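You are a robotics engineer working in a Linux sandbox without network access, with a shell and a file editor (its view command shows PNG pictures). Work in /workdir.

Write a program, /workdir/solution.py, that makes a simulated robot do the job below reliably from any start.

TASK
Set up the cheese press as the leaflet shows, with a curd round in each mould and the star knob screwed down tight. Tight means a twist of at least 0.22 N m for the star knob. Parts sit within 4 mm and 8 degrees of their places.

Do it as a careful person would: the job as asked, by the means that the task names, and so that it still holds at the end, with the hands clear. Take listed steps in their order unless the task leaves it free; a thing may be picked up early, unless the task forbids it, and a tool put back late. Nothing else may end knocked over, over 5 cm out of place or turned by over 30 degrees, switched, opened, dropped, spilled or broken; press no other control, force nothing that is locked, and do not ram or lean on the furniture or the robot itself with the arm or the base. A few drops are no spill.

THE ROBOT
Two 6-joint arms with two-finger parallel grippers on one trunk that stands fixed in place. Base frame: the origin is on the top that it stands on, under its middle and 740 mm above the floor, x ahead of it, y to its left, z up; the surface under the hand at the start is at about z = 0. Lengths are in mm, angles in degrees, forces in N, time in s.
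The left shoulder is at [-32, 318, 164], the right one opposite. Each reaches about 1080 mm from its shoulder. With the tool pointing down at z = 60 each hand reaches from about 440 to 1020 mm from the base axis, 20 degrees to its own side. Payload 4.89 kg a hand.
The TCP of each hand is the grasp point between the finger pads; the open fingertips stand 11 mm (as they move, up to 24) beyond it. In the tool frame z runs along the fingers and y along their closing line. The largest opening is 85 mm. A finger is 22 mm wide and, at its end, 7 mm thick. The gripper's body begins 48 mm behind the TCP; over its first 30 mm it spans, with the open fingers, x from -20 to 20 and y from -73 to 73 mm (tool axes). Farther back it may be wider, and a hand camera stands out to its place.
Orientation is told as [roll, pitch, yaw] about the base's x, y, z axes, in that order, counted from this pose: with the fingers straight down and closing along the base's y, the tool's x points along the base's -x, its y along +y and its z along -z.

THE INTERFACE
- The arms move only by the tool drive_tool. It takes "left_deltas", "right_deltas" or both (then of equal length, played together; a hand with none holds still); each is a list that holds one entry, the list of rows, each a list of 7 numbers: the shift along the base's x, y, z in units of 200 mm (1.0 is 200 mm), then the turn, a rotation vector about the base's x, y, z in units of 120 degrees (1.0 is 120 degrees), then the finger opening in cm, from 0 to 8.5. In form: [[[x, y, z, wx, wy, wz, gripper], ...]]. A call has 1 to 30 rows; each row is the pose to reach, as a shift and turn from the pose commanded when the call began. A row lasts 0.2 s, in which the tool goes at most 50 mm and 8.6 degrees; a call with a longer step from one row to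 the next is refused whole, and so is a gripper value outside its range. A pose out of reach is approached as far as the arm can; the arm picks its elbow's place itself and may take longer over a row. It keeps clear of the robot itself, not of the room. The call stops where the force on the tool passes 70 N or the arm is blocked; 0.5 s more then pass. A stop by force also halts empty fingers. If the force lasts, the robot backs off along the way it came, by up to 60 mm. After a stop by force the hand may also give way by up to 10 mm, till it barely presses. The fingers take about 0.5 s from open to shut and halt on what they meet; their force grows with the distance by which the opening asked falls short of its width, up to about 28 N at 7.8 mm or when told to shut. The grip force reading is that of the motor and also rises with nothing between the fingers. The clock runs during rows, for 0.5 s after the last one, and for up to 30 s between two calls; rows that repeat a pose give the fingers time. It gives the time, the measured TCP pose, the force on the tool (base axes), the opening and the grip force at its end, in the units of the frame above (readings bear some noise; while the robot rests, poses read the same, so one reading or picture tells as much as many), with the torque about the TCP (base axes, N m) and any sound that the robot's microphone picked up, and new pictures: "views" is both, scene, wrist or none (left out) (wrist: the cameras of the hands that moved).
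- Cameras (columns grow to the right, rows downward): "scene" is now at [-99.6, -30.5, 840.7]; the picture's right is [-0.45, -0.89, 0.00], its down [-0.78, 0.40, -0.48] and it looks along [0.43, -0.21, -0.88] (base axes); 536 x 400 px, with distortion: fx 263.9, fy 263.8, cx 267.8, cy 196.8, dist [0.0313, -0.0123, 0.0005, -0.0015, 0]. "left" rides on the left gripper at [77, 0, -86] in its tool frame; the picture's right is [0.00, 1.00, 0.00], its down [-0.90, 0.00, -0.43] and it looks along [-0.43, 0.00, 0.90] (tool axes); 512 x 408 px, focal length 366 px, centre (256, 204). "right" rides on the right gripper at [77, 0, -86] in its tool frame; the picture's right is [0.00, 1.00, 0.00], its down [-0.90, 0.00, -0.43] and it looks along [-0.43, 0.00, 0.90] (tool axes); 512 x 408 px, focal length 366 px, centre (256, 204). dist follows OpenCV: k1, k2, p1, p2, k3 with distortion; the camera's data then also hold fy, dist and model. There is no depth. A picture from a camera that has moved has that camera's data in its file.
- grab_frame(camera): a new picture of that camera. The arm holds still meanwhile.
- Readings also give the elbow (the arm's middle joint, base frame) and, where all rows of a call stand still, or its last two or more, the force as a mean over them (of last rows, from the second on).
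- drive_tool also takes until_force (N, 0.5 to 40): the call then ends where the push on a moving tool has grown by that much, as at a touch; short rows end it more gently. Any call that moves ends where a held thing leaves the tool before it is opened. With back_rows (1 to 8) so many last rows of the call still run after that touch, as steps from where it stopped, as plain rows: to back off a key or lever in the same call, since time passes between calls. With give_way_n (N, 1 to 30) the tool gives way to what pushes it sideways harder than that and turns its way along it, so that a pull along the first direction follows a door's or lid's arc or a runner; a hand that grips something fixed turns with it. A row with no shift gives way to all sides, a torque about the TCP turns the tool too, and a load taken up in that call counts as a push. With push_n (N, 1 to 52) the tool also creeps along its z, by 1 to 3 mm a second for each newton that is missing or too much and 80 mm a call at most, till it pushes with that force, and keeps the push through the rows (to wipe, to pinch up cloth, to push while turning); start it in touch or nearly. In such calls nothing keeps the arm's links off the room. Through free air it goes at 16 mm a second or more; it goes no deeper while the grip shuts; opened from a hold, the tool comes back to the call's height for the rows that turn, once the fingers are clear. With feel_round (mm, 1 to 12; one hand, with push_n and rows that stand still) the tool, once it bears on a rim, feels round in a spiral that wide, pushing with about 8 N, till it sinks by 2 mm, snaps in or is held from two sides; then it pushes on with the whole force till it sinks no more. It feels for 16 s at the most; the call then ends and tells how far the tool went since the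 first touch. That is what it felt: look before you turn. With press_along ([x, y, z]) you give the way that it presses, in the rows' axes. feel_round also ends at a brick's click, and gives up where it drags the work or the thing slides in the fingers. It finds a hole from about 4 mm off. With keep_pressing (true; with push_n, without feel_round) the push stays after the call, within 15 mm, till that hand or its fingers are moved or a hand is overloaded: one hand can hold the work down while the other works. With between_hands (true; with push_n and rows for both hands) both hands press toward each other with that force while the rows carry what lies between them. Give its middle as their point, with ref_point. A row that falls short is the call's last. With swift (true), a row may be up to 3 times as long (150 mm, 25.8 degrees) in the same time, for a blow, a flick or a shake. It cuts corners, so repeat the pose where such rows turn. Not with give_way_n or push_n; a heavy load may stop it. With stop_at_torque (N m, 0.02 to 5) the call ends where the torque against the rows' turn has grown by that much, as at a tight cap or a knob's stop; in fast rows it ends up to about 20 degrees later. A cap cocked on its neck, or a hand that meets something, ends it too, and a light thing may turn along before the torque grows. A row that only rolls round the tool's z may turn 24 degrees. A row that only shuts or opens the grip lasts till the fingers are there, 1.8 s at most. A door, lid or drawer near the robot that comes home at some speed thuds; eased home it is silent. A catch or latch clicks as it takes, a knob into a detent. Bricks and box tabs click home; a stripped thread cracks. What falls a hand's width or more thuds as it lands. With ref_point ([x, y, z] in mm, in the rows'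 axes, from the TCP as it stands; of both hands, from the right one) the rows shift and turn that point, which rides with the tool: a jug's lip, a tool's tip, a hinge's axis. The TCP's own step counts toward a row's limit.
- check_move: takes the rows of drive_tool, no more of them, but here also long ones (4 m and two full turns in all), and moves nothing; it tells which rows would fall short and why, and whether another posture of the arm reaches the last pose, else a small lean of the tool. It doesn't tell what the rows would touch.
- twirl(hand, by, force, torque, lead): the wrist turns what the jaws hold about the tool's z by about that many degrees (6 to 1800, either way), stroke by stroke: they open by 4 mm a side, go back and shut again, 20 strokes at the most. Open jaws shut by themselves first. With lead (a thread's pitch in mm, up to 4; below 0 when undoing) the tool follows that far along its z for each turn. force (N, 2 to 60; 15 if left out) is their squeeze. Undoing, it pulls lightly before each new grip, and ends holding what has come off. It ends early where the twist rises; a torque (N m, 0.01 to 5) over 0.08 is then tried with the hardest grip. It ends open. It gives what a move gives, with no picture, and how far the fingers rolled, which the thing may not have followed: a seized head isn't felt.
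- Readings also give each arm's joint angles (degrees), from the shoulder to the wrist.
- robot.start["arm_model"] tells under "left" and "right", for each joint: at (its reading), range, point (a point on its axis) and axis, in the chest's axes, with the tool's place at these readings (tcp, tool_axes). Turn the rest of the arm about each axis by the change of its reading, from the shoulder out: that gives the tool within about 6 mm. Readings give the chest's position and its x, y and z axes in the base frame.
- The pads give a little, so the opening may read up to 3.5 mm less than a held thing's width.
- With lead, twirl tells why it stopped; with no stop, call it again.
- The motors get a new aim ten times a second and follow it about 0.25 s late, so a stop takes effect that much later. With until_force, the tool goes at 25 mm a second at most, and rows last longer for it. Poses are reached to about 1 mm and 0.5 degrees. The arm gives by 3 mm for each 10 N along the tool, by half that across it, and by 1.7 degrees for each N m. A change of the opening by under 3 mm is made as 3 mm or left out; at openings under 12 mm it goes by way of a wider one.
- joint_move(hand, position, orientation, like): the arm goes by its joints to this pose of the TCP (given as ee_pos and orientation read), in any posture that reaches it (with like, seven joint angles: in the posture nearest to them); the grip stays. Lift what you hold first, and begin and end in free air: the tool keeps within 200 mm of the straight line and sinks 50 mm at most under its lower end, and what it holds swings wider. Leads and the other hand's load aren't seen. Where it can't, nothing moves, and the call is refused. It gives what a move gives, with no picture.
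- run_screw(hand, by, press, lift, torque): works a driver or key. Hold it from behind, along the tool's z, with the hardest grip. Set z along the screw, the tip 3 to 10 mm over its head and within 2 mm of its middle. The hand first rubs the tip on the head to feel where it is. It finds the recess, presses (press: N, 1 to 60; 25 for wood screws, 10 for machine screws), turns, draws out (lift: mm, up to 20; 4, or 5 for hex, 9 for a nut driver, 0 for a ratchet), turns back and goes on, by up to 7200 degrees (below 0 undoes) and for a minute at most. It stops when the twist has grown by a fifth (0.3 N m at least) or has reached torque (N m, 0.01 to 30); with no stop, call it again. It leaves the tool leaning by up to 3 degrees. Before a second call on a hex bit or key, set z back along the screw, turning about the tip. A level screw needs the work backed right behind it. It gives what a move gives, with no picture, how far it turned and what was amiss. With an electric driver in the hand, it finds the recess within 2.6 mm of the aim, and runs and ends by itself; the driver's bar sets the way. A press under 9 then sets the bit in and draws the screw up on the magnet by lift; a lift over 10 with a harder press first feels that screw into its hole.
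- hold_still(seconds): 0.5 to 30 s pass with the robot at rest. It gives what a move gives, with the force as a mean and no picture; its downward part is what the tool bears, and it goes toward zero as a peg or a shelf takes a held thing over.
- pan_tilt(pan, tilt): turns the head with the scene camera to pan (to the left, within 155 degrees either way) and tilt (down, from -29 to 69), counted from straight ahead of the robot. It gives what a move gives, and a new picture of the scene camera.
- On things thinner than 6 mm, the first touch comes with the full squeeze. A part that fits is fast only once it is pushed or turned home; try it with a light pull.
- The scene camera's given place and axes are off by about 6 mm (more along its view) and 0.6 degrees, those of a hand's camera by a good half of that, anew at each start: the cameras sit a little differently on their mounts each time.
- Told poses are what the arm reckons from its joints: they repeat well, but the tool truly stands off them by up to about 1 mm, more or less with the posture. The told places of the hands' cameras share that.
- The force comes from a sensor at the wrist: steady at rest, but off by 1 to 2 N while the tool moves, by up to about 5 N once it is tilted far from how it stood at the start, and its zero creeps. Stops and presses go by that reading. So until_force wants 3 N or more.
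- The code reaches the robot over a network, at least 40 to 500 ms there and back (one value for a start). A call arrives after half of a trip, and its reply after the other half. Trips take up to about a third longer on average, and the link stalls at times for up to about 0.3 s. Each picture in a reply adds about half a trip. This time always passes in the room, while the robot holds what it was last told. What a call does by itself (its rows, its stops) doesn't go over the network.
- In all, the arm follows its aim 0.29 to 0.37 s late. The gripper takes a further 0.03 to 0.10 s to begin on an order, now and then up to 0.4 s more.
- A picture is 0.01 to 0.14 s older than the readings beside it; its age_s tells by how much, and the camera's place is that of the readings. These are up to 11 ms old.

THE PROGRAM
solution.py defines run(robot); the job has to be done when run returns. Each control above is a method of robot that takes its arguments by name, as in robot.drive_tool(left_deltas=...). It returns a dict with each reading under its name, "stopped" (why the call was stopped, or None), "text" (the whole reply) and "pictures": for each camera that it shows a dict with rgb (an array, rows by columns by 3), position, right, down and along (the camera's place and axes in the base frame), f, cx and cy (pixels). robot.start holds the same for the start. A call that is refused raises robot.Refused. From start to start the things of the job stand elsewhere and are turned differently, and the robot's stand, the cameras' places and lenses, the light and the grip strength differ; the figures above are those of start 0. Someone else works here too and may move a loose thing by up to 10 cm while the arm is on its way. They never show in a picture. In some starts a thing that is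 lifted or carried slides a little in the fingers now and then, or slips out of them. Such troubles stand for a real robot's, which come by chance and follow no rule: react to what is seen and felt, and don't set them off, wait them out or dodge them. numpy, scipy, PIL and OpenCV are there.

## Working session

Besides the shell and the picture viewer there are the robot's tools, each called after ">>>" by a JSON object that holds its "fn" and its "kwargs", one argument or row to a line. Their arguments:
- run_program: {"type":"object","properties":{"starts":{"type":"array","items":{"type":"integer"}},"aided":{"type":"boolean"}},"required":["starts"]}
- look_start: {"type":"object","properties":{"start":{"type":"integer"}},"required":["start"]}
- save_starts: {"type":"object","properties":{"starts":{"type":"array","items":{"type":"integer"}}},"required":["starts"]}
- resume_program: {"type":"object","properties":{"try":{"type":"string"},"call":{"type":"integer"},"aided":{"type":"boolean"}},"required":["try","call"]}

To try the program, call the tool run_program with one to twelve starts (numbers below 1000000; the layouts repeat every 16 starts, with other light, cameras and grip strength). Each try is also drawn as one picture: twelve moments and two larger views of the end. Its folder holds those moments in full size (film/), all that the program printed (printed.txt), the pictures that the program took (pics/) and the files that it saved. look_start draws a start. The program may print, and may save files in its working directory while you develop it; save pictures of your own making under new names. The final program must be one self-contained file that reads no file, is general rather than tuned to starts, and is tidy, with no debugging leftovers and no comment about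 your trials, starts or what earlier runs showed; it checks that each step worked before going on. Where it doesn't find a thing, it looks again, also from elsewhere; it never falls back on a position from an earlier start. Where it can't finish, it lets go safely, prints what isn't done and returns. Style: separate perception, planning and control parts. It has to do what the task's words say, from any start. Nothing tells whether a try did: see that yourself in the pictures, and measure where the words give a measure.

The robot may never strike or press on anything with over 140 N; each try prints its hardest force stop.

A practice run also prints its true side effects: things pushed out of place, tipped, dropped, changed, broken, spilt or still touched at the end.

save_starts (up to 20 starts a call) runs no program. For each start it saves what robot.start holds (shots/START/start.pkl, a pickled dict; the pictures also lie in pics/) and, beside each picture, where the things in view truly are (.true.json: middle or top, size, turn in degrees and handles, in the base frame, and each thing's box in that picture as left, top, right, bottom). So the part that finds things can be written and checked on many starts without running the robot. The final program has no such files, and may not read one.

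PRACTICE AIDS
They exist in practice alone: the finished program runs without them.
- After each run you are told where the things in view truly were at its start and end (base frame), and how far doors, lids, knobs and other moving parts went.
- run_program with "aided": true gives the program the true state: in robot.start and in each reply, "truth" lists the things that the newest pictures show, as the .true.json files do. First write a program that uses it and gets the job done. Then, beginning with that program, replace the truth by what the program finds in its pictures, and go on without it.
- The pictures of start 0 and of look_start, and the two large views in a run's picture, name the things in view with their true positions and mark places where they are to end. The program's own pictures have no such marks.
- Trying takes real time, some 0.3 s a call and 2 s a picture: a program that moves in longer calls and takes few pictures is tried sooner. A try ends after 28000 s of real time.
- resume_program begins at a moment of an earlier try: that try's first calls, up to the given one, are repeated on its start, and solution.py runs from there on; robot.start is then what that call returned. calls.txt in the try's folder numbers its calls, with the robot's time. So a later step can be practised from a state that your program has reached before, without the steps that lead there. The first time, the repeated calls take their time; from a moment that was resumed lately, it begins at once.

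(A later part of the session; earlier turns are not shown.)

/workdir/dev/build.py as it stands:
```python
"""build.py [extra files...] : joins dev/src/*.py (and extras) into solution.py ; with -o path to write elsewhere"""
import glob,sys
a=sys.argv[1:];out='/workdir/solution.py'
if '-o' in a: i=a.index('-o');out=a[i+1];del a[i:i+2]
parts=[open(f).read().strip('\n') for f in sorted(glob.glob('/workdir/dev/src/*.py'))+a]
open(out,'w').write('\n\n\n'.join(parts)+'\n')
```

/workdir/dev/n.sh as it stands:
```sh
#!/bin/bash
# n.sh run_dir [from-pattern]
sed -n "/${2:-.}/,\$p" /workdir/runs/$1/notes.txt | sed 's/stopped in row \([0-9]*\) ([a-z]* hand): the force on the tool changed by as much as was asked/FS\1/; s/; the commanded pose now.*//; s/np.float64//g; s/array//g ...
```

>>> {"fn": "resume_program", "kwargs": {
  "try": "019_start14",
  "call": 258
}}

```text
start 14: the program ran to its end; ended at 860 s after 86 calls; force stops 0; side effects: none; picture: runs/020_start14/film.png
truly, at the start (base frame, mm): drip pan middle [206.0, 220.0, 12.0], turned -88.0 degrees; cheese mould middle [437.0, 268.0, 28.0], turned 53.0 degrees; wooden follower middle [449.0, -284.0, 26.0], turned -44.0 degrees; cheese mould middle [49.0, 187.0, 28.0], turned -79.0 degrees; wooden follower middle [422.0, -190.0, 26.0], turned 86.0 degrees; press bar middle [417.0, 26.0, 8.0], turned 34.0 degrees; press spring middle [276.0, -362.0, 9.0], turned 91.0 degrees; thrust washer middle [199.0, -315.0, 11.0], turned 29.0 degrees; star knob middle [28.0, -148.0, 11.0], turned -158.0 degrees; leaflet middle [723.0, -71.0, 133.0], turned -70.0 degrees; press base middle [234.0, -50.0, 91.0], turned -90.0 degrees; drying board middle [333.0, -311.0, 14.0], turned -90.0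 degrees
truly, at the end (base frame, mm): drip pan middle [234.0, -50.0, 37.0], turned -90.0 degrees; cheese mould middle [234.0, 2.0, 57.0], turned -37.0 degrees; wooden follower middle [235.0, 2.0, 104.0], turned -30.0 degrees; cheese mould middle [234.0, -102.0, 57.0], turned -154.0 degrees; curd round middle [234.0, 4.0, 55.0], turned 38.0 degrees; wooden follower middle [235.0, -102.0, 104.0], turned 102.0 degrees; press bar middle [235.0, -50.0, 120.0], turned 90.0 degrees; press spring middle [233.0, -48.0, 143.0], turned -171.0 degrees; thrust washer middle [234.0, -51.0, 163.0], turned -7.0 degrees; star knob middle [234.0, -50.0, 178.0], turned 56.0 degrees; press base middle [234.0, -50.0, 91.0], turned -90.0 degrees; drying board middle [333.0, -311.0, 14.0], turned -90.0 degrees; cheese slate middle [212.0, -336.0, 3.0], turned -96.0 degrees
Setback: no hand can take the spring as it was seen.
The press is set up and its knob is tight.
```

```bash
cd /workdir/dev; ./n.sh 020_start14 . 190 | head -70; python3 build.py log.py
```

```text
None STEP spring
265@538 locate spring [[0.54, 0.54], [0.71, 0.55], [0.69, 0.55]]
265@538 PRINT Setback: no hand can take the spring as it was seen.
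265@538 plan spring left 90 None 3 -48
268@548 locate spring [[0.76, 0.76], [0.88, 0.74], [0.56, 0.45]]
268@548 hover spring 2.8 [270.9 -365.5 9.8] 90.0
268@548 plan spring right -45 0 2 1
268@548 rest left [0. -5. 40. 35. 90. -111.1] -82
271@559 locate spring [[0.71, 0.71], [0.87, 0.71], [0.81, 0.65], [0.67, 0.56]]
271@559 hover spring 2.3 [269.9 -363.4 9.7] 90.0
271@559 plan spring right -45 0 2 12
273@561 locate spring [[0.71, 0.71], [0.89, 0.73], [0.7, 0.55], [0.51, 0.4]]
273@561 hover spring 1.9 [269.9 -362. 9.6] 90.0
276@567 down 0.69 [-0.2 -0.2 -0.2]
277@568 grip {} z 27.0 F [0.3, 1.7, 0.9] T [-0.22, 0.07, 0.24] w 19.6 33.9 
279@570 held [0.44, 0.7] 2 0.7 [0.6 -0.3 -4.4] [-0.1 1.2 0.1] 19.6
281@576 held [0.57, 0.66] 2 0.66 [3.2 0.1 -3.1] [3.3 0. -3.4] 19.2
281@576 guides [0.64] [([-2. , 1.4, -0. ])]
284@578 held [0.39, 0.36] 16 0.66 [9.6 -0.7 6.5] [-1.1 17.6 2.5] 19.2
286@583 lowered 43.5 -0.2
287@585 lowered 10.0 -0.1
288@588 lowered 0.0 1.0
289@589 grip {} z 164.2 F [-0.8, 1.5, 0.3] T [-0.1, -0.04, 0.06] w 28.8 0.1 
291@590 placed 1 0.63 [-0.4 1.2 -0.3] [-0.3 -0.1 0. ] [0.57]
291@590 STEP washer
291@590 plan washer left 0 0 12 60
291@590 rest right [-160. -12. 100. 88. 90. -120.] -76
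295@609 locate washer [[0.84, 0.84]]
295@609 hover washer 1.6 [200.5 -315.5 6.6] 0.0
298@615 down 0.83 [-0.1 0.2 0. ]
299@616 grip {} z 32.5 F [0.2, 0.2, 0.6] T [-0.04, 0.04, 0.02] w 28.1 35.8 
301@618 held [0.9, 0.8] 2 0.9 [-0.2 0.6 -0. ] [-0. 0. -0.] 28.1
303@621 held [0.88, 0.8] 2 0.88 [0.6 -0.2 0. ] [-0. 0. -0.] 27.6
303@621 guides [0.87] [([1.8, -0.9, 0.5])]
306@624 held [0.9, 0.8] 2 0.9 [-0.5 -0.6 -0. ] [-0. 0. -0.] 27.6
308@628 lowered 13.5 -0.1
309@629 lowered 10.0 -0.2
310@631 lowered 0.0 1.8
311@632 grip {} z 185.8 F [0.1, 0.0, 0.3] T [-0.01, 0.01, 0.03] w 36.4 0.1 
313@634 placed 1 0.89 [-0.2 -0.4 1. ] [-0.1 0. -0. ] [0.72]
313@634 STEP knob
313@634 plan knob right 0 0 30 55
313@634 rest left [0. -5. 40. 35. 90. -120.] -83
317@652 locate knob [[0.87, 0.87]]
317@652 hover knob 1.6 [27.3 -148.9 0. ] 0.0
320@658 down 0.73 [-0.5 -0.2 -0.3]
321@660 grip {} z 26.7 F [0.0, 0.1, 0.5] T [0.0, 0.02, -0.01] w 45.2 38.7 
323@662 held [0.72, 0.71] 2 0.72 [-0.8 0.2 0. ] [-0. 0. 0.6] 45.2
325@665 held [0.73, 0.67] 2 0.73 [0.2 0.1 0. ] [-0. 0. -0.4] 45.2
325@665 guides [0.83] [([-1.1, 0.8, -0.1])]
328@667 held [0.77, 0.72] 2 0.77 [-0. 0.1 -0. ] [-0. 0. 0.3] 45.2
330@671 lowered 8.0 4.1
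331@676 feel_round {'feel_round': 4.0, 'push_n': 8.0, 'press_along': [0, 0, -1]} z 202.6 F [0.1, 1.1, 0.9] T [0.01, 0.06, 0.02] w 45.2 38.4 stopped in row 1 (right hand): it sank and bears a
331@676 text: ['the right tool went since the first touch: [0.0, 0.0, 0.0]', 'stopped in row 1 (right hand): it sank and bears again, or is held from two sides; the commanded pose is now the
332@677 lowered 8.0 1.2
333@678 lowered 8.0 1.2
334@698 twirl {'hand': 'right', 'by': 360, 'force': 25, 'torque': 0.35, 'lead': 1.5} [234.3, -50.1, 201.0] [0.0, 0.1, 0.4] ['fingers rolled: 360.0', 'strokes: 3']
336@766 twirl {'hand': 'right', 'by': 1800, 'force': 25, 'torque': 0.35, 'lead': 1.5} [233.2, -51.7, 198.4] [0.5, -0.9, -109.9] ['fingers rolled: 1010.0', 'strokes: 7']
338@842 twirl {'hand': 'right', 'by': 1800, 'force': 25, 'torque': 0.35, 'lead': 1.5} [234.0, -50.0, 195.9] [0.5, -0.6, -56.4] ['fingers rolled: 846.0', 'strokes: 7', 'stopped: the twist at 
340@856 twirl {'hand': 'right', 'by': 1800, 'force': 25, 'torque': 0.35, 'lead': 1.5} [234.1, -49.7, 196.4] [0.0, -0.2, -65.6] ['fingers rolled: 8.0', 'strokes: 2', 'stopped: the twist at th
341@857 grip {} z 196.4 F [0.2, 0.3, -0.7] T [-0.06, 0.04, -0.01] w 67.2 0.1 
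343@858 placed 1 0.82 [-0.1 -0.4 0.1] [0.1 0.1 25.1] [0.91]
343@858 PRINT The press is set up and its knob is tight.
```

>>> {"fn": "run_program", "kwargs": {
  "starts": [2,5,6,7,8,9,12,13,15,17,20,27]
}}

```text
start 2: the program ran to its end; ended at 771 s after 303 calls; force stops 0; side effects: none; picture: runs/021_start2/film.png
truly, at the start (base frame, mm): drip pan middle [-3.0, -179.0, 12.0], turned 52.0 degrees; cheese mould middle [348.0, -186.0, 28.0], turned 25.0 degrees; curd round middle [558.0, -535.0, 23.0], turned 84.0 degrees; wooden follower middle [478.0, -243.0, 26.0], turned -68.0 degrees; cheese mould middle [384.0, -47.0, 28.0], turned 151.0 degrees; curd round middle [222.0, -542.0, 23.0], turned 122.0 degrees; wooden follower middle [658.0, -325.0, 26.0], turned -148.0 degrees; press bar middle [178.0, -69.0, 8.0], turned -167.0 degrees; press spring middle [432.0, -396.0, 15.0], turned -169.0 degrees; thrust washer middle [440.0, -540.0, 11.0], turned -142.0 degrees; star knob middle [381.0, -449.0, 17.0], turned 2.0 degrees; leaflet middle [592.0, 103.0, 133.0], turned -32.0 degrees; cheese slate middle [411.0, -490.0, 3.0], turned -45.0 degrees; press base middle [271.0, -294.0, 91.0], turned -45.0 degrees
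truly, at the end (base frame, mm): drip pan middle [272.0, -294.0, 37.0], turned -45.0 degrees; cheese mould middle [309.0, -331.0, 57.0], turned 55.0 degrees; wooden follower middle [309.0, -330.0, 104.0], turned -23.0 degrees; cheese mould middle [236.0, -258.0, 57.0], turned -134.0 degrees; wooden follower middle [236.0, -258.0, 104.0], turned -148.0 degrees; press bar middle [271.0, -295.0, 120.0], turned 135.0 degrees; press spring middle [271.0, -293.0, 143.0], turned 146.0 degrees; thrust washer middle [270.0, -294.0, 163.0], turned -68.0 degrees; star knob middle [271.0, -294.0, 178.0], turned -105.0 degrees; press base middle [271.0, -294.0, 91.0], turned -45.0 degrees; cheese slate middle [411.0, -490.0, 3.0], turned -45.0 degrees; drying board middle [547.0, -400.0, 14.0], turned -45.0 degrees
The press is set up and its knob is tight.

start 5: the program did not end by itself; ended at 132 s after 52 calls; force stops 0; side effects: none; picture: runs/021_start5/film.png
truly, at the start (base frame, mm): drip pan middle [115.0, 160.0, 12.0], turned -124.0 degrees; cheese mould middle [-94.0, -59.0, 28.0], turned 120.0 degrees; curd round middle [441.0, -474.0, 23.0], turned 105.0 degrees; wooden follower middle [610.0, -339.0, 26.0], turned -63.0 degrees; cheese mould middle [286.0, 9.0, 28.0], turned 53.0 degrees; wooden follower middle [594.0, -190.0, 26.0], turned 176.0 degrees; press bar middle [38.0, -184.0, 8.0], turned -47.0 degrees; press spring middle [316.0, -94.0, 15.0], turned 80.0 degrees; thrust washer middle [407.0, -132.0, 13.0], turned 156.0 degrees; star knob middle [383.0, -284.0, 11.0], turned -162.0 degrees; drying board middle [449.0, -207.0, 14.0], turned -42.0 degrees; leaflet middle [567.0, 206.0, 133.0], turned -56.0 degrees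; cheese slate middle [340.0, -349.0, 3.0], turned -45.0 degrees; press base middle [201.0, -153.0, 91.0], turned -45.0 degrees
truly, at the end (base frame, mm): drip pan middle [115.0, 160.0, 12.0], turned -124.0 degrees; cheese mould middle [-94.0, -59.0, 28.0], turned 120.0 degrees; curd round middle [441.0, -474.0, 23.0], turned 105.0 degrees; wooden follower middle [610.0, -339.0, 26.0], turned -63.0 degrees; cheese mould middle [286.0, 9.0, 28.0], turned 53.0 degrees; curd round middle [226.0, -344.0, 23.0], turned -48.0 degrees; wooden follower middle [594.0, -190.0, 26.0], turned 176.0 degrees; press spring middle [316.0, -94.0, 15.0], turned 80.0 degrees; thrust washer middle [407.0, -132.0, 13.0], turned 156.0 degrees; star knob middle [383.0, -284.0, 11.0], turned -162.0 degrees; milk jug middle [158.0, 646.0, 50.0], turned -33.0 degrees; cheese slate middle [340.0, -349.0, 3.0], turned -45.0 degrees

start 6: the program ran to its end; ended at 1314 s after 440 calls; force stops 0; side effects: none; picture: runs/021_start6/film.png
truly, at the start (base frame, mm): drip pan middle [13.0, -299.0, 12.0], turned 38.0 degrees; cheese mould middle [322.0, -46.0, 28.0], turned -60.0 degrees; curd round middle [440.0, -448.0, 26.0], turned 11.0 degrees; cheese mould middle [85.0, -79.0, 28.0], turned 178.0 degrees; curd round middle [451.0, -642.0, 23.0], turned 105.0 degrees; wooden follower middle [603.0, -582.0, 26.0], turned -12.0 degrees; press bar middle [378.0, -166.0, 8.0], turned -179.0 degrees; press spring middle [682.0, -437.0, 15.0], turned 81.0 degrees; thrust washer middle [576.0, -320.0, 5.0], turned -162.0 degrees; star knob middle [436.0, -291.0, 11.0], turned 27.0 degrees; leaflet middle [643.0, -59.0, 133.0], turned -59.0 degrees; press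 base middle [272.0, -294.0, 91.0], turned -45.0 degrees
truly, at the end (base frame, mm): drip pan middle [272.0, -294.0, 37.0], turned 135.0 degrees; cheese mould middle [235.0, -256.0, 57.0], turned -121.0 degrees; wooden follower middle [235.0, -255.0, 104.0], turned 146.0 degrees; cheese mould middle [309.0, -331.0, 57.0], turned 114.0 degrees; wooden follower middle [308.0, -331.0, 104.0], turned 48.0 degrees; press bar middle [271.0, -294.0, 120.0], turned 134.0 degrees; press spring middle [273.0, -295.0, 143.0], turned 130.0 degrees; star knob middle [271.0, -294.0, 178.0], turned -92.0 degrees; press base middle [271.0, -294.0, 91.0], turned -45.0 degrees; cheese slate middle [442.0, -511.0, 3.0], turned -20.0 degrees; drying board middle [547.0, -400.0, 14.0], turned -45.0 degrees
A viewpoint was left out: there is no free way for the left arm.
A viewpoint was left out: there is no free way for the left arm.
A viewpoint was left out: there is no free way for the left arm.
A viewpoint was left out: there is no free way for the left arm.
Setback: the left arm was stopped: stopped in row 8 (left hand): the held thing left the tool; the commanded pose is now the measured one.
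Setback: the pan has slipped out of the fingers.
A rest was left out: there is no free way for the right arm.
A rest was left out: there is no free way for the right arm.
A rest was left out: there is no free way for the right arm.
Setback: the hand was stopped on its way to the mould.
The press is set up and its knob is tight.

start 7: the program ran to its end; ended at 777 s after 336 calls; force stops 0; side effects: none; picture: runs/021_start7/film.png
truly, at the start (base frame, mm): drip pan middle [0.0, -229.0, 12.0], turned -89.0 degrees; cheese mould middle [228.0, 116.0, 28.0], turned -71.0 degrees; wooden follower middle [480.0, -168.0, 26.0], turned 90.0 degrees; cheese mould middle [180.0, -7.0, 28.0], turned -169.0 degrees; curd round middle [603.0, -480.0, 23.0], turned 175.0 degrees; wooden follower middle [493.0, -384.0, 26.0], turned -46.0 degrees; press bar middle [317.0, -124.0, 8.0], turned -45.0 degrees; press spring middle [667.0, -261.0, 15.0], turned -22.0 degrees; thrust washer middle [415.0, -94.0, 5.0], turned -81.0 degrees; star knob middle [340.0, -594.0, 11.0], turned 49.0 degrees; leaflet middle [614.0, 39.0, 133.0], turned -47.0 degrees; cheese slate middle [411.0, -420.0, 3.0], turned -45.0 degrees; press base middle [271.0, -224.0, 91.0], turned -45.0 degrees; drying board middle [547.0, -330.0, 14.0], turned -45.0 degrees
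truly, at the end (base frame, mm): drip pan middle [271.0, -224.0, 37.0], turned -45.0 degrees; cheese mould middle [233.0, -188.0, 57.0], turned 10.0 degrees; wooden follower middle [308.0, -260.0, 105.0], turned 89.0 degrees; cheese mould middle [308.0, -260.0, 57.0], turned 150.0 degrees; wooden follower middle [234.0, -188.0, 105.0], turned -13.0 degrees; press bar middle [314.0, -128.0, 8.0], turned -47.0 degrees; press spring middle [667.0, -261.0, 15.0], turned -22.0 degrees; thrust washer middle [415.0, -94.0, 5.0], turned -81.0 degrees; star knob middle [340.0, -594.0, 11.0], turned 49.0 degrees; press base middle [271.0, -224.0, 91.0], turned -45.0 degrees; leaflet middle [614.0, 39.0, 133.0], turned -47.0 degrees; drying board middle [547.0, -330.0, 14.0], turned -45.0 degrees; cheese slate middle [411.0, -420.0, 3.0], turned -45.0 degrees
Setback: the right arm was stopped: stopped in row 5 (right hand): the held thing left the tool; the commanded pose is now the measured one.
Setback: the bar has slipped out of the fingers.
Setback: no hand can take the bar as it was seen.
Setback: no hand can take the bar as it was seen.
Setback: no hand can take the bar as it was seen.
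Setback: no hand can take the bar as it was seen.
Setback: no hand can take the bar as it was seen.
Setback: no hand can take the bar as it was seen.
Setback: no hand can take the bar as it was seen.
Setback: no hand can take the bar as it was seen.
Setback: no hand can take the bar as it was seen.
Setback: no hand can take the bar as it was seen.
Setback: no hand can take the bar as it was seen.
Setback: no hand can take the bar as it was seen.
Stopped: the bar could not be fitted. Not done: bar, spring, washer, knob.

start 8: the program ran to its end; ended at 885 s after 307 calls; force stops 0; side effects: none; picture: runs/021_start8/film.png
truly, at the start (base frame, mm): drip pan middle [248.0, 253.0, 12.0], turned 4.0 degrees; cheese mould middle [238.0, 366.0, 28.0], turned 82.0 degrees; curd round middle [125.0, -177.0, 29.0], turned -91.0 degrees; wooden follower middle [102.0, 14.0, 26.0], turned -83.0 degrees; cheese mould middle [467.0, 245.0, 28.0], turned -91.0 degrees; curd round middle [105.0, 95.0, 23.0], turned 159.0 degrees; wooden follower middle [260.0, -179.0, 26.0], turned -89.0 degrees; press bar middle [436.0, 36.0, 8.0], turned -145.0 degrees; press spring middle [357.0, -85.0, 15.0], turned 29.0 degrees; thrust washer middle [525.0, -255.0, 5.0], turned 8.0 degrees; star knob middle [268.0, -306.0, 11.0], turned -139.0 degrees; leaflet middle [672.0, 103.0, 133.0], turned -78.0 degrees; mortar middle [769.0, -545.0, 45.0], turned -20.0 degrees; drying board middle [354.0, -220.0, 14.0], turned -90.0 degrees
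truly, at the end (base frame, mm): drip pan middle [234.0, 50.0, 37.0], turned -90.0 degrees; cheese mould middle [235.0, -2.0, 57.0], turned -143.0 degrees; wooden follower middle [234.0, 102.0, 105.0], turned -128.0 degrees; cheese mould middle [234.0, 102.0, 57.0], turned -91.0 degrees; curd round middle [235.0, 0.0, 55.0], turned 140.0 degrees; wooden follower middle [236.0, -3.0, 104.0], turned -73.0 degrees; press bar middle [234.0, 50.0, 120.0], turned -89.0 degrees; press spring middle [233.0, 51.0, 143.0], turned 117.0 degrees; star knob middle [234.0, 50.0, 178.0], turned 177.0 degrees; press base middle [234.0, 50.0, 91.0], turned -90.0 degrees; cheese slate middle [147.0, -193.0, 3.0], turned -100.0 degrees; drying board middle [354.0, -220.0, 14.0], turned -90.0 degrees
The press is set up and its knob is tight.

start 9: the program ran to its end; ended at 595 s after 243 calls; force stops 0; side effects: cp curd0 broken; picture: runs/021_start9/film.png
truly, at the start (base frame, mm): drip pan middle [50.0, -157.0, 12.0], turned 49.0 degrees; cheese mould middle [213.0, -22.0, 28.0], turned 42.0 degrees; curd round middle [453.0, -460.0, 23.0], turned -140.0 degrees; wooden follower middle [461.0, -217.0, 26.0], turned -70.0 degrees; cheese mould middle [238.0, 131.0, 28.0], turned -41.0 degrees; wooden follower middle [422.0, -111.0, 26.0], turned 70.0 degrees; press bar middle [352.0, 54.0, 8.0], turned 62.0 degrees; press spring middle [379.0, -550.0, 15.0], turned -110.0 degrees; thrust washer middle [389.0, -53.0, 5.0], turned 56.0 degrees; star knob middle [571.0, -326.0, 19.0], turned 9.0 degrees; leaflet middle [637.0, 80.0, 133.0], turned -45.0 degrees; press base middle [271.0, -224.0, 91.0], turned -45.0 degrees
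truly, at the end (base frame, mm): drip pan middle [272.0, -224.0, 37.0], turned -46.0 degrees; cheese mould middle [308.0, -261.0, 57.0], turned 71.0 degrees; curd round middle [308.0, -263.0, 56.0], turned -141.0 degrees; cheese mould middle [235.0, -186.0, 57.0], turned 109.0 degrees; curd round middle [201.0, -434.0, 27.0], turned 143.0 degrees; cheese slate middle [257.0, -442.0, 3.0], turned -75.0 degrees; press base middle [271.0, -223.0, 91.0], turned -45.0 degrees
Setback: no hand can take the curd as it was seen.
Setback: no hand can take the curd as it was seen.
Setback: no hand can take the curd as it was seen.
Setback: no hand can take the curd as it was seen.
Setback: no hand can take the curd as it was seen.
Setback: no hand can take the curd as it was seen.
Setback: no hand can take the curd as it was seen.
Setback: no hand can take the curd as it was seen.
Setback: no hand can take the curd as it was seen.
Setback: no hand can take the curd as it was seen.
Setback: no hand can take the curd as it was seen.
Setback: no hand can take the curd as it was seen.
Setback: no hand can take the curd as it was seen.
Setback: no hand can take the curd as it was seen.
Stopped: the curd could not be fitted. Not done: curd, follower, follower, bar, spring, washer, knob.

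start 12: the program ran to its end; ended at 754 s after 312 calls; force stops 0; side effects: none; picture: runs/021_start12/film.png
truly, at the start (base frame, mm): drip pan middle [16.0, -240.0, 12.0], turned 128.0 degrees; cheese mould middle [88.0, 149.0, 28.0], turned -132.0 degrees; curd round middle [368.0, -372.0, 29.0], turned -48.0 degrees; wooden follower middle [423.0, -312.0, 26.0], turned -45.0 degrees; cheese mould middle [198.0, -9.0, 28.0], turned -93.0 degrees; curd round middle [481.0, -445.0, 29.0], turned 91.0 degrees; wooden follower middle [573.0, -121.0, 26.0], turned 172.0 degrees; press bar middle [438.0, -124.0, 8.0], turned -67.0 degrees; press spring middle [372.0, -161.0, 15.0], turned 59.0 degrees; star knob middle [538.0, -545.0, 11.0], turned 74.0 degrees; leaflet middle [682.0, 102.0, 133.0], turned -45.0 degrees; press base middle [271.0, -224.0, 91.0], turned -45.0 degrees; drying board middle [547.0, -330.0, 14.0], turned -45.0 degrees
truly, at the end (base frame, mm): drip pan middle [272.0, -224.0, 37.0], turned -45.0 degrees; cheese mould middle [235.0, -186.0, 57.0], turned 63.0 degrees; curd round middle [310.0, -261.0, 55.0], turned -50.0 degrees; wooden follower middle [309.0, -261.0, 104.0], turned -30.0 degrees; cheese mould middle [309.0, -261.0, 57.0], turned -78.0 degrees; wooden follower middle [235.0, -186.0, 104.0], turned 142.0 degrees; press bar middle [272.0, -224.0, 120.0], turned -45.0 degrees; press spring middle [271.0, -224.0, 143.0], turned 45.0 degrees; thrust washer middle [271.0, -224.0, 163.0], turned 178.0 degrees; star knob middle [271.0, -224.0, 178.0], turned 8.0 degrees; press base middle [271.0, -224.0, 91.0], turned -45.0 degrees; cheese slate middle [411.0, -420.0, 3.0], turned -45.0 degrees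; drying board middle [547.0, -330.0, 14.0], turned -45.0 degrees
The press is set up and its knob is tight.

start 13: the program ran to its end; ended at 885 s after 310 calls; force stops 0; side effects: none; picture: runs/021_start13/film.png
truly, at the start (base frame, mm): drip pan middle [5.0, -223.0, 12.0], turned 60.0 degrees; cheese mould middle [322.0, -92.0, 28.0], turned 39.0 degrees; curd round middle [382.0, -501.0, 29.0], turned -137.0 degrees; wooden follower middle [452.0, -227.0, 26.0], turned -55.0 degrees; cheese mould middle [165.0, -21.0, 28.0], turned -100.0 degrees; curd round middle [417.0, -565.0, 27.0], turned -10.0 degrees; wooden follower middle [597.0, -266.0, 26.0], turned 31.0 degrees; press bar middle [415.0, -133.0, 8.0], turned -114.0 degrees; press spring middle [535.0, -548.0, 15.0], turned -156.0 degrees; star knob middle [460.0, -346.0, 19.0], turned 63.0 degrees; leaflet middle [666.0, -4.0, 133.0], turned -58.0 degrees; cheese slate middle [413.0, -488.0, 3.0], turned -46.0 degrees; drying board middle [540.0, -385.0, 14.0], turned -38.0 degrees; press base middle [271.0, -294.0, 91.0], turned -45.0 degrees
truly, at the end (base frame, mm): drip pan middle [271.0, -295.0, 37.0], turned -45.0 degrees; cheese mould middle [309.0, -330.0, 57.0], turned -21.0 degrees; wooden follower middle [309.0, -329.0, 104.0], turned -56.0 degrees; cheese mould middle [234.0, -259.0, 57.0], turned -10.0 degrees; wooden follower middle [234.0, -259.0, 104.0], turned 32.0 degrees; press bar middle [271.0, -294.0, 120.0], turned -43.0 degrees; press spring middle [271.0, -292.0, 143.0], turned -154.0 degrees; star knob middle [271.0, -294.0, 178.0], turned -64.0 degrees; press base middle [271.0, -294.0, 91.0], turned -45.0 degrees; cheese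 slate middle [413.0, -488.0, 3.0], turned -46.0 degrees; drying board middle [540.0, -385.0, 14.0], turned -38.0 degrees
The press is set up and its knob is tight.

start 15: the program ran to its end; ended at 781 s after 308 calls; force stops 0; side effects: none; picture: runs/021_start15/film.png
truly, at the start (base frame, mm): drip pan middle [-4.0, -222.0, 12.0], turned -119.0 degrees; cheese mould middle [329.0, 3.0, 28.0], turned -68.0 degrees; curd round middle [517.0, -164.0, 23.0], turned 54.0 degrees; wooden follower middle [458.0, -118.0, 26.0], turned 44.0 degrees; cheese mould middle [223.0, 59.0, 28.0], turned -157.0 degrees; curd round middle [553.0, -495.0, 23.0], turned 119.0 degrees; wooden follower middle [665.0, -182.0, 26.0], turned 145.0 degrees; press bar middle [333.0, -121.0, 8.0], turned 128.0 degrees; press spring middle [436.0, -246.0, 15.0], turned -178.0 degrees; star knob middle [662.0, -438.0, 11.0], turned -176.0 degrees; leaflet middle [520.0, 146.0, 133.0], turned -64.0 degrees; press base middle [271.0, -224.0, 91.0], turned -45.0 degrees; cheese slate middle [411.0, -420.0, 3.0], turned -45.0 degrees; drying board middle [547.0, -330.0, 14.0], turned -45.0 degrees
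truly, at the end (base frame, mm): drip pan middle [271.0, -225.0, 37.0], turned 135.0 degrees; cheese mould middle [235.0, -188.0, 57.0], turned 51.0 degrees; curd round middle [307.0, -264.0, 55.0], turned 36.0 degrees; wooden follower middle [235.0, -189.0, 104.0], turned 43.0 degrees; cheese mould middle [308.0, -262.0, 57.0], turned -172.0 degrees; wooden follower middle [308.0, -262.0, 104.0], turned 131.0 degrees; press bar middle [271.0, -224.0, 120.0], turned 135.0 degrees; press spring middle [271.0, -223.0, 143.0], turned -133.0 degrees; star knob middle [271.0, -224.0, 178.0], turned 98.0 degrees; press base middle [271.0, -224.0, 91.0], turned -45.0 degrees; cheese slate middle [411.0, -420.0, 3.0], turned -45.0 degrees; drying board middle [547.0, -330.0, 14.0], turned -45.0 degrees
The press is set up and its knob is tight.

start 17: the program ran to its end; ended at 804 s after 322 calls; force stops 0; side effects: cp curd0 broken; picture: runs/021_start17/film.png
truly, at the start (base frame, mm): drip pan middle [32.0, -204.0, 12.0], turned -123.0 degrees; cheese mould middle [386.0, -204.0, 28.0], turned 121.0 degrees; curd round middle [394.0, -618.0, 26.0], turned 140.0 degrees; wooden follower middle [357.0, -455.0, 26.0], turned -46.0 degrees; cheese mould middle [230.0, -20.0, 28.0], turned 175.0 degrees; wooden follower middle [695.0, -275.0, 26.0], turned 32.0 degrees; press bar middle [358.0, -67.0, 8.0], turned -142.0 degrees; press spring middle [429.0, -102.0, 15.0], turned -50.0 degrees; thrust washer middle [523.0, -216.0, 5.0], turned 44.0 degrees; star knob middle [542.0, -562.0, 11.0], turned -142.0 degrees; leaflet middle [558.0, 143.0, 133.0], turned -33.0 degrees
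truly, at the end (base frame, mm): drip pan middle [271.0, -296.0, 37.0], turned -45.0 degrees; cheese mould middle [234.0, -260.0, 57.0], turned 150.0 degrees; wooden follower middle [307.0, -334.0, 105.0], turned -2.0 degrees; cheese mould middle [307.0, -334.0, 57.0], turned 144.0 degrees; wooden follower middle [234.0, -260.0, 104.0], turned 55.0 degrees; press bar middle [271.0, -296.0, 120.0], turned 135.0 degrees; press spring middle [269.0, -296.0, 143.0], turned -5.0 degrees; thrust washer middle [270.0, -295.0, 163.0], turned -17.0 degrees; star knob middle [270.0, -296.0, 178.0], turned 151.0 degrees; press base middle [270.0, -296.0, 91.0], turned -46.0 degrees; cheese slate middle [313.0, -550.0, 3.0], turned -39.0 degrees; drying board middle [547.0, -400.0, 14.0], turned -45.0 degrees
Setback: the right arm was stopped: stopped in row 4 (right hand): the held thing left the tool; the commanded pose is now the measured one.
Setback: the curd has slipped out of the fingers.
The press is set up and its knob is tight.

start 20: the program ran to its end; ended at 759 s after 308 calls; force stops 0; side effects: none; picture: runs/021_start20/film.png
truly, at the start (base frame, mm): drip pan middle [2.0, -222.0, 12.0], turned -95.0 degrees; cheese mould middle [197.0, -98.0, 28.0], turned -13.0 degrees; curd round middle [415.0, -482.0, 23.0], turned 100.0 degrees; wooden follower middle [510.0, -588.0, 26.0], turned 52.0 degrees; cheese mould middle [225.0, 15.0, 28.0], turned 166.0 degrees; curd round middle [273.0, -589.0, 29.0], turned 14.0 degrees; wooden follower middle [606.0, -307.0, 26.0], turned 175.0 degrees; press bar middle [378.0, -244.0, 8.0], turned -39.0 degrees; press spring middle [424.0, -160.0, 15.0], turned -94.0 degrees; thrust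 washer middle [458.0, -399.0, 5.0], turned 71.0 degrees; star knob middle [513.0, -333.0, 19.0], turned 140.0 degrees; leaflet middle [609.0, 33.0, 133.0], turned -60.0 degrees; cheese slate middle [277.0, -535.0, 3.0], turned -54.0 degrees
truly, at the end (base frame, mm): drip pan middle [272.0, -295.0, 37.0], turned -44.0 degrees; cheese mould middle [308.0, -331.0, 57.0], turned -148.0 degrees; wooden follower middle [234.0, -259.0, 105.0], turned 97.0 degrees; cheese mould middle [235.0, -258.0, 57.0], turned 136.0 degrees; wooden follower middle [308.0, -331.0, 104.0], turned -155.0 degrees; press bar middle [272.0, -295.0, 120.0], turned -44.0 degrees; press spring middle [271.0, -294.0, 143.0], turned -86.0 degrees; star knob middle [271.0, -294.0, 178.0], turned 59.0 degrees; press base middle [271.0, -294.0, 91.0], turned -45.0 degrees; cheese slate middle [277.0, -535.0, 3.0], turned -54.0 degrees
The press is set up and its knob is tight.

start 27: the program ran to its end; ended at 423 s after 166 calls; force stops 0; side effects: none; picture: runs/021_start27/film.png
truly, at the start (base frame, mm): drip pan middle [60.0, 251.0, 12.0], turned 169.0 degrees; cheese mould middle [276.0, 191.0, 28.0], turned -52.0 degrees; wooden follower middle [292.0, -432.0, 26.0], turned 59.0 degrees; cheese mould middle [422.0, 233.0, 28.0], turned 58.0 degrees; curd round middle [-31.0, -301.0, 23.0], turned -179.0 degrees; wooden follower middle [229.0, -255.0, 26.0], turned -90.0 degrees; press bar middle [372.0, -62.0, 8.0], turned 68.0 degrees; press spring middle [284.0, -97.0, 15.0], turned 84.0 degrees; thrust washer middle [221.0, -167.0, 5.0], turned 95.0 degrees; star knob middle [7.0, -105.0, 11.0], turned 59.0 degrees; leaflet middle [680.0, -50.0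, 133.0], turned -73.0 degrees; drying board middle [304.0, -270.0, 14.0], turned -90.0 degrees; mortar middle [719.0, -595.0, 45.0], turned -20.0 degrees; cheese slate middle [144.0, -237.0, 3.0], turned -90.0 degrees
truly, at the end (base frame, mm): drip pan middle [75.0, 144.0, 29.0], turned 161.0 degrees; cheese mould middle [276.0, 191.0, 28.0], turned -52.0 degrees; curd round middle [206.0, -397.0, 23.0], turned -171.0 degrees; wooden follower middle [292.0, -432.0, 26.0], turned 59.0 degrees; cheese mould middle [422.0, 233.0, 28.0], turned 58.0 degrees; wooden follower middle [229.0, -255.0, 26.0], turned -90.0 degrees; press bar middle [372.0, -62.0, 8.0], turned 68.0 degrees; press spring middle [284.0, -97.0, 15.0], turned 84.0 degrees; thrust washer middle [221.0, -167.0, 5.0], turned 95.0 degrees; star knob middle [7.0, -105.0, 11.0], turned 59.0 degrees; press base middle [184.0, 0.0, 91.0], turned -90.0 degrees
Setback: the right arm was stopped: stopped in row 7 (right hand): the held thing left the tool; the commanded pose is now the measured one.
Setback: the pan has slipped out of the fingers.
Setback: the right arm was stopped: stopped in row 7 (right hand): the held thing left the tool; the commanded pose is now the measured one.
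Setback: the pan has slipped out of the fingers.
Setback: no hand can take the pan as it was seen.
Setback: no hand can take the pan as it was seen.
Setback: no hand can take the pan as it was seen.
Stopped: the pan could not be fitted. Not done: pan, mould, mould, curd, curd, follower, follower, bar, spring, washer, knob.
```

```bash
cd /workdir; ls; ls dev dev/src; wc -l dev/src/*; ls runs | tail -20
```

```text
dev
pics
runs
shots
solution.py
start0
view
dev:
aid.py
aid_truth.py
build.py
cal10.pkl
cal15.pkl
cal8.pkl
cam.py
data.py
e_orbit.py
e_survey.py
ed.py
fake.py
kin0.py
layouts.py
log.py
mkresume.py
mktruth.py
mont.py
n.sh
ov.py
probe.py
show.py
snap.py
sol.py
src
t1.py
t10.py
t11.py
t12.py
t13.py
t2.py
t3.py
t4.py
t5.py
t6.py
t7.py
t8.py
t9.py
tmp.py
x.sh
xctl.py
xlib.py

dev/src:
00_head.py
05_shapes.py
10_view.py
12_fit.py
14_search.py
16_stock.py
20_kin.py
25_room.py
27_survey.py
30_grasp.py
32_press.py
40_control.py
45_moves.py
50_scout.py
55_handle.py
60_job.py
    93 dev/src/00_head.py
   149 dev/src/05_shapes.py
   169 dev/src/10_view.py
   131 dev/src/12_fit.py
   150 dev/src/14_search.py
   183 dev/src/16_stock.py
   125 dev/src/20_kin.py
   155 dev/src/25_room.py
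    83 dev/src/27_survey.py
   167 dev/src/30_grasp.py
    45 dev/src/32_press.py
   108 dev/src/40_control.py
    69 dev/src/45_moves.py
    81 dev/src/50_scout.py
   223 dev/src/55_handle.py
   130 dev/src/60_job.py
  2061 total
018_start8
019_start0
019_start1
019_start10
019_start14
019_start3
019_start4
020_start14
021_start12
021_start13
021_start15
021_start17
021_start2
021_start20
021_start27
021_start5
021_start6
021_start7
021_start8
021_start9
```

```bash
cd /workdir; tail -40 runs/021_start5/notes.txt; cat runs/021_start5/printed.txt | tail -30; tail -5 runs/021_start5/calls.txt
```

```text
48 123.3 s grab_frame
49 127.0 s drive_tool
50 127.2 s grab_frame
51 131.6 s drive_tool
52 131.8 s grab_frametail: cannot open 'runs/021_start5/notes.txt' for reading: No such file or directory
```

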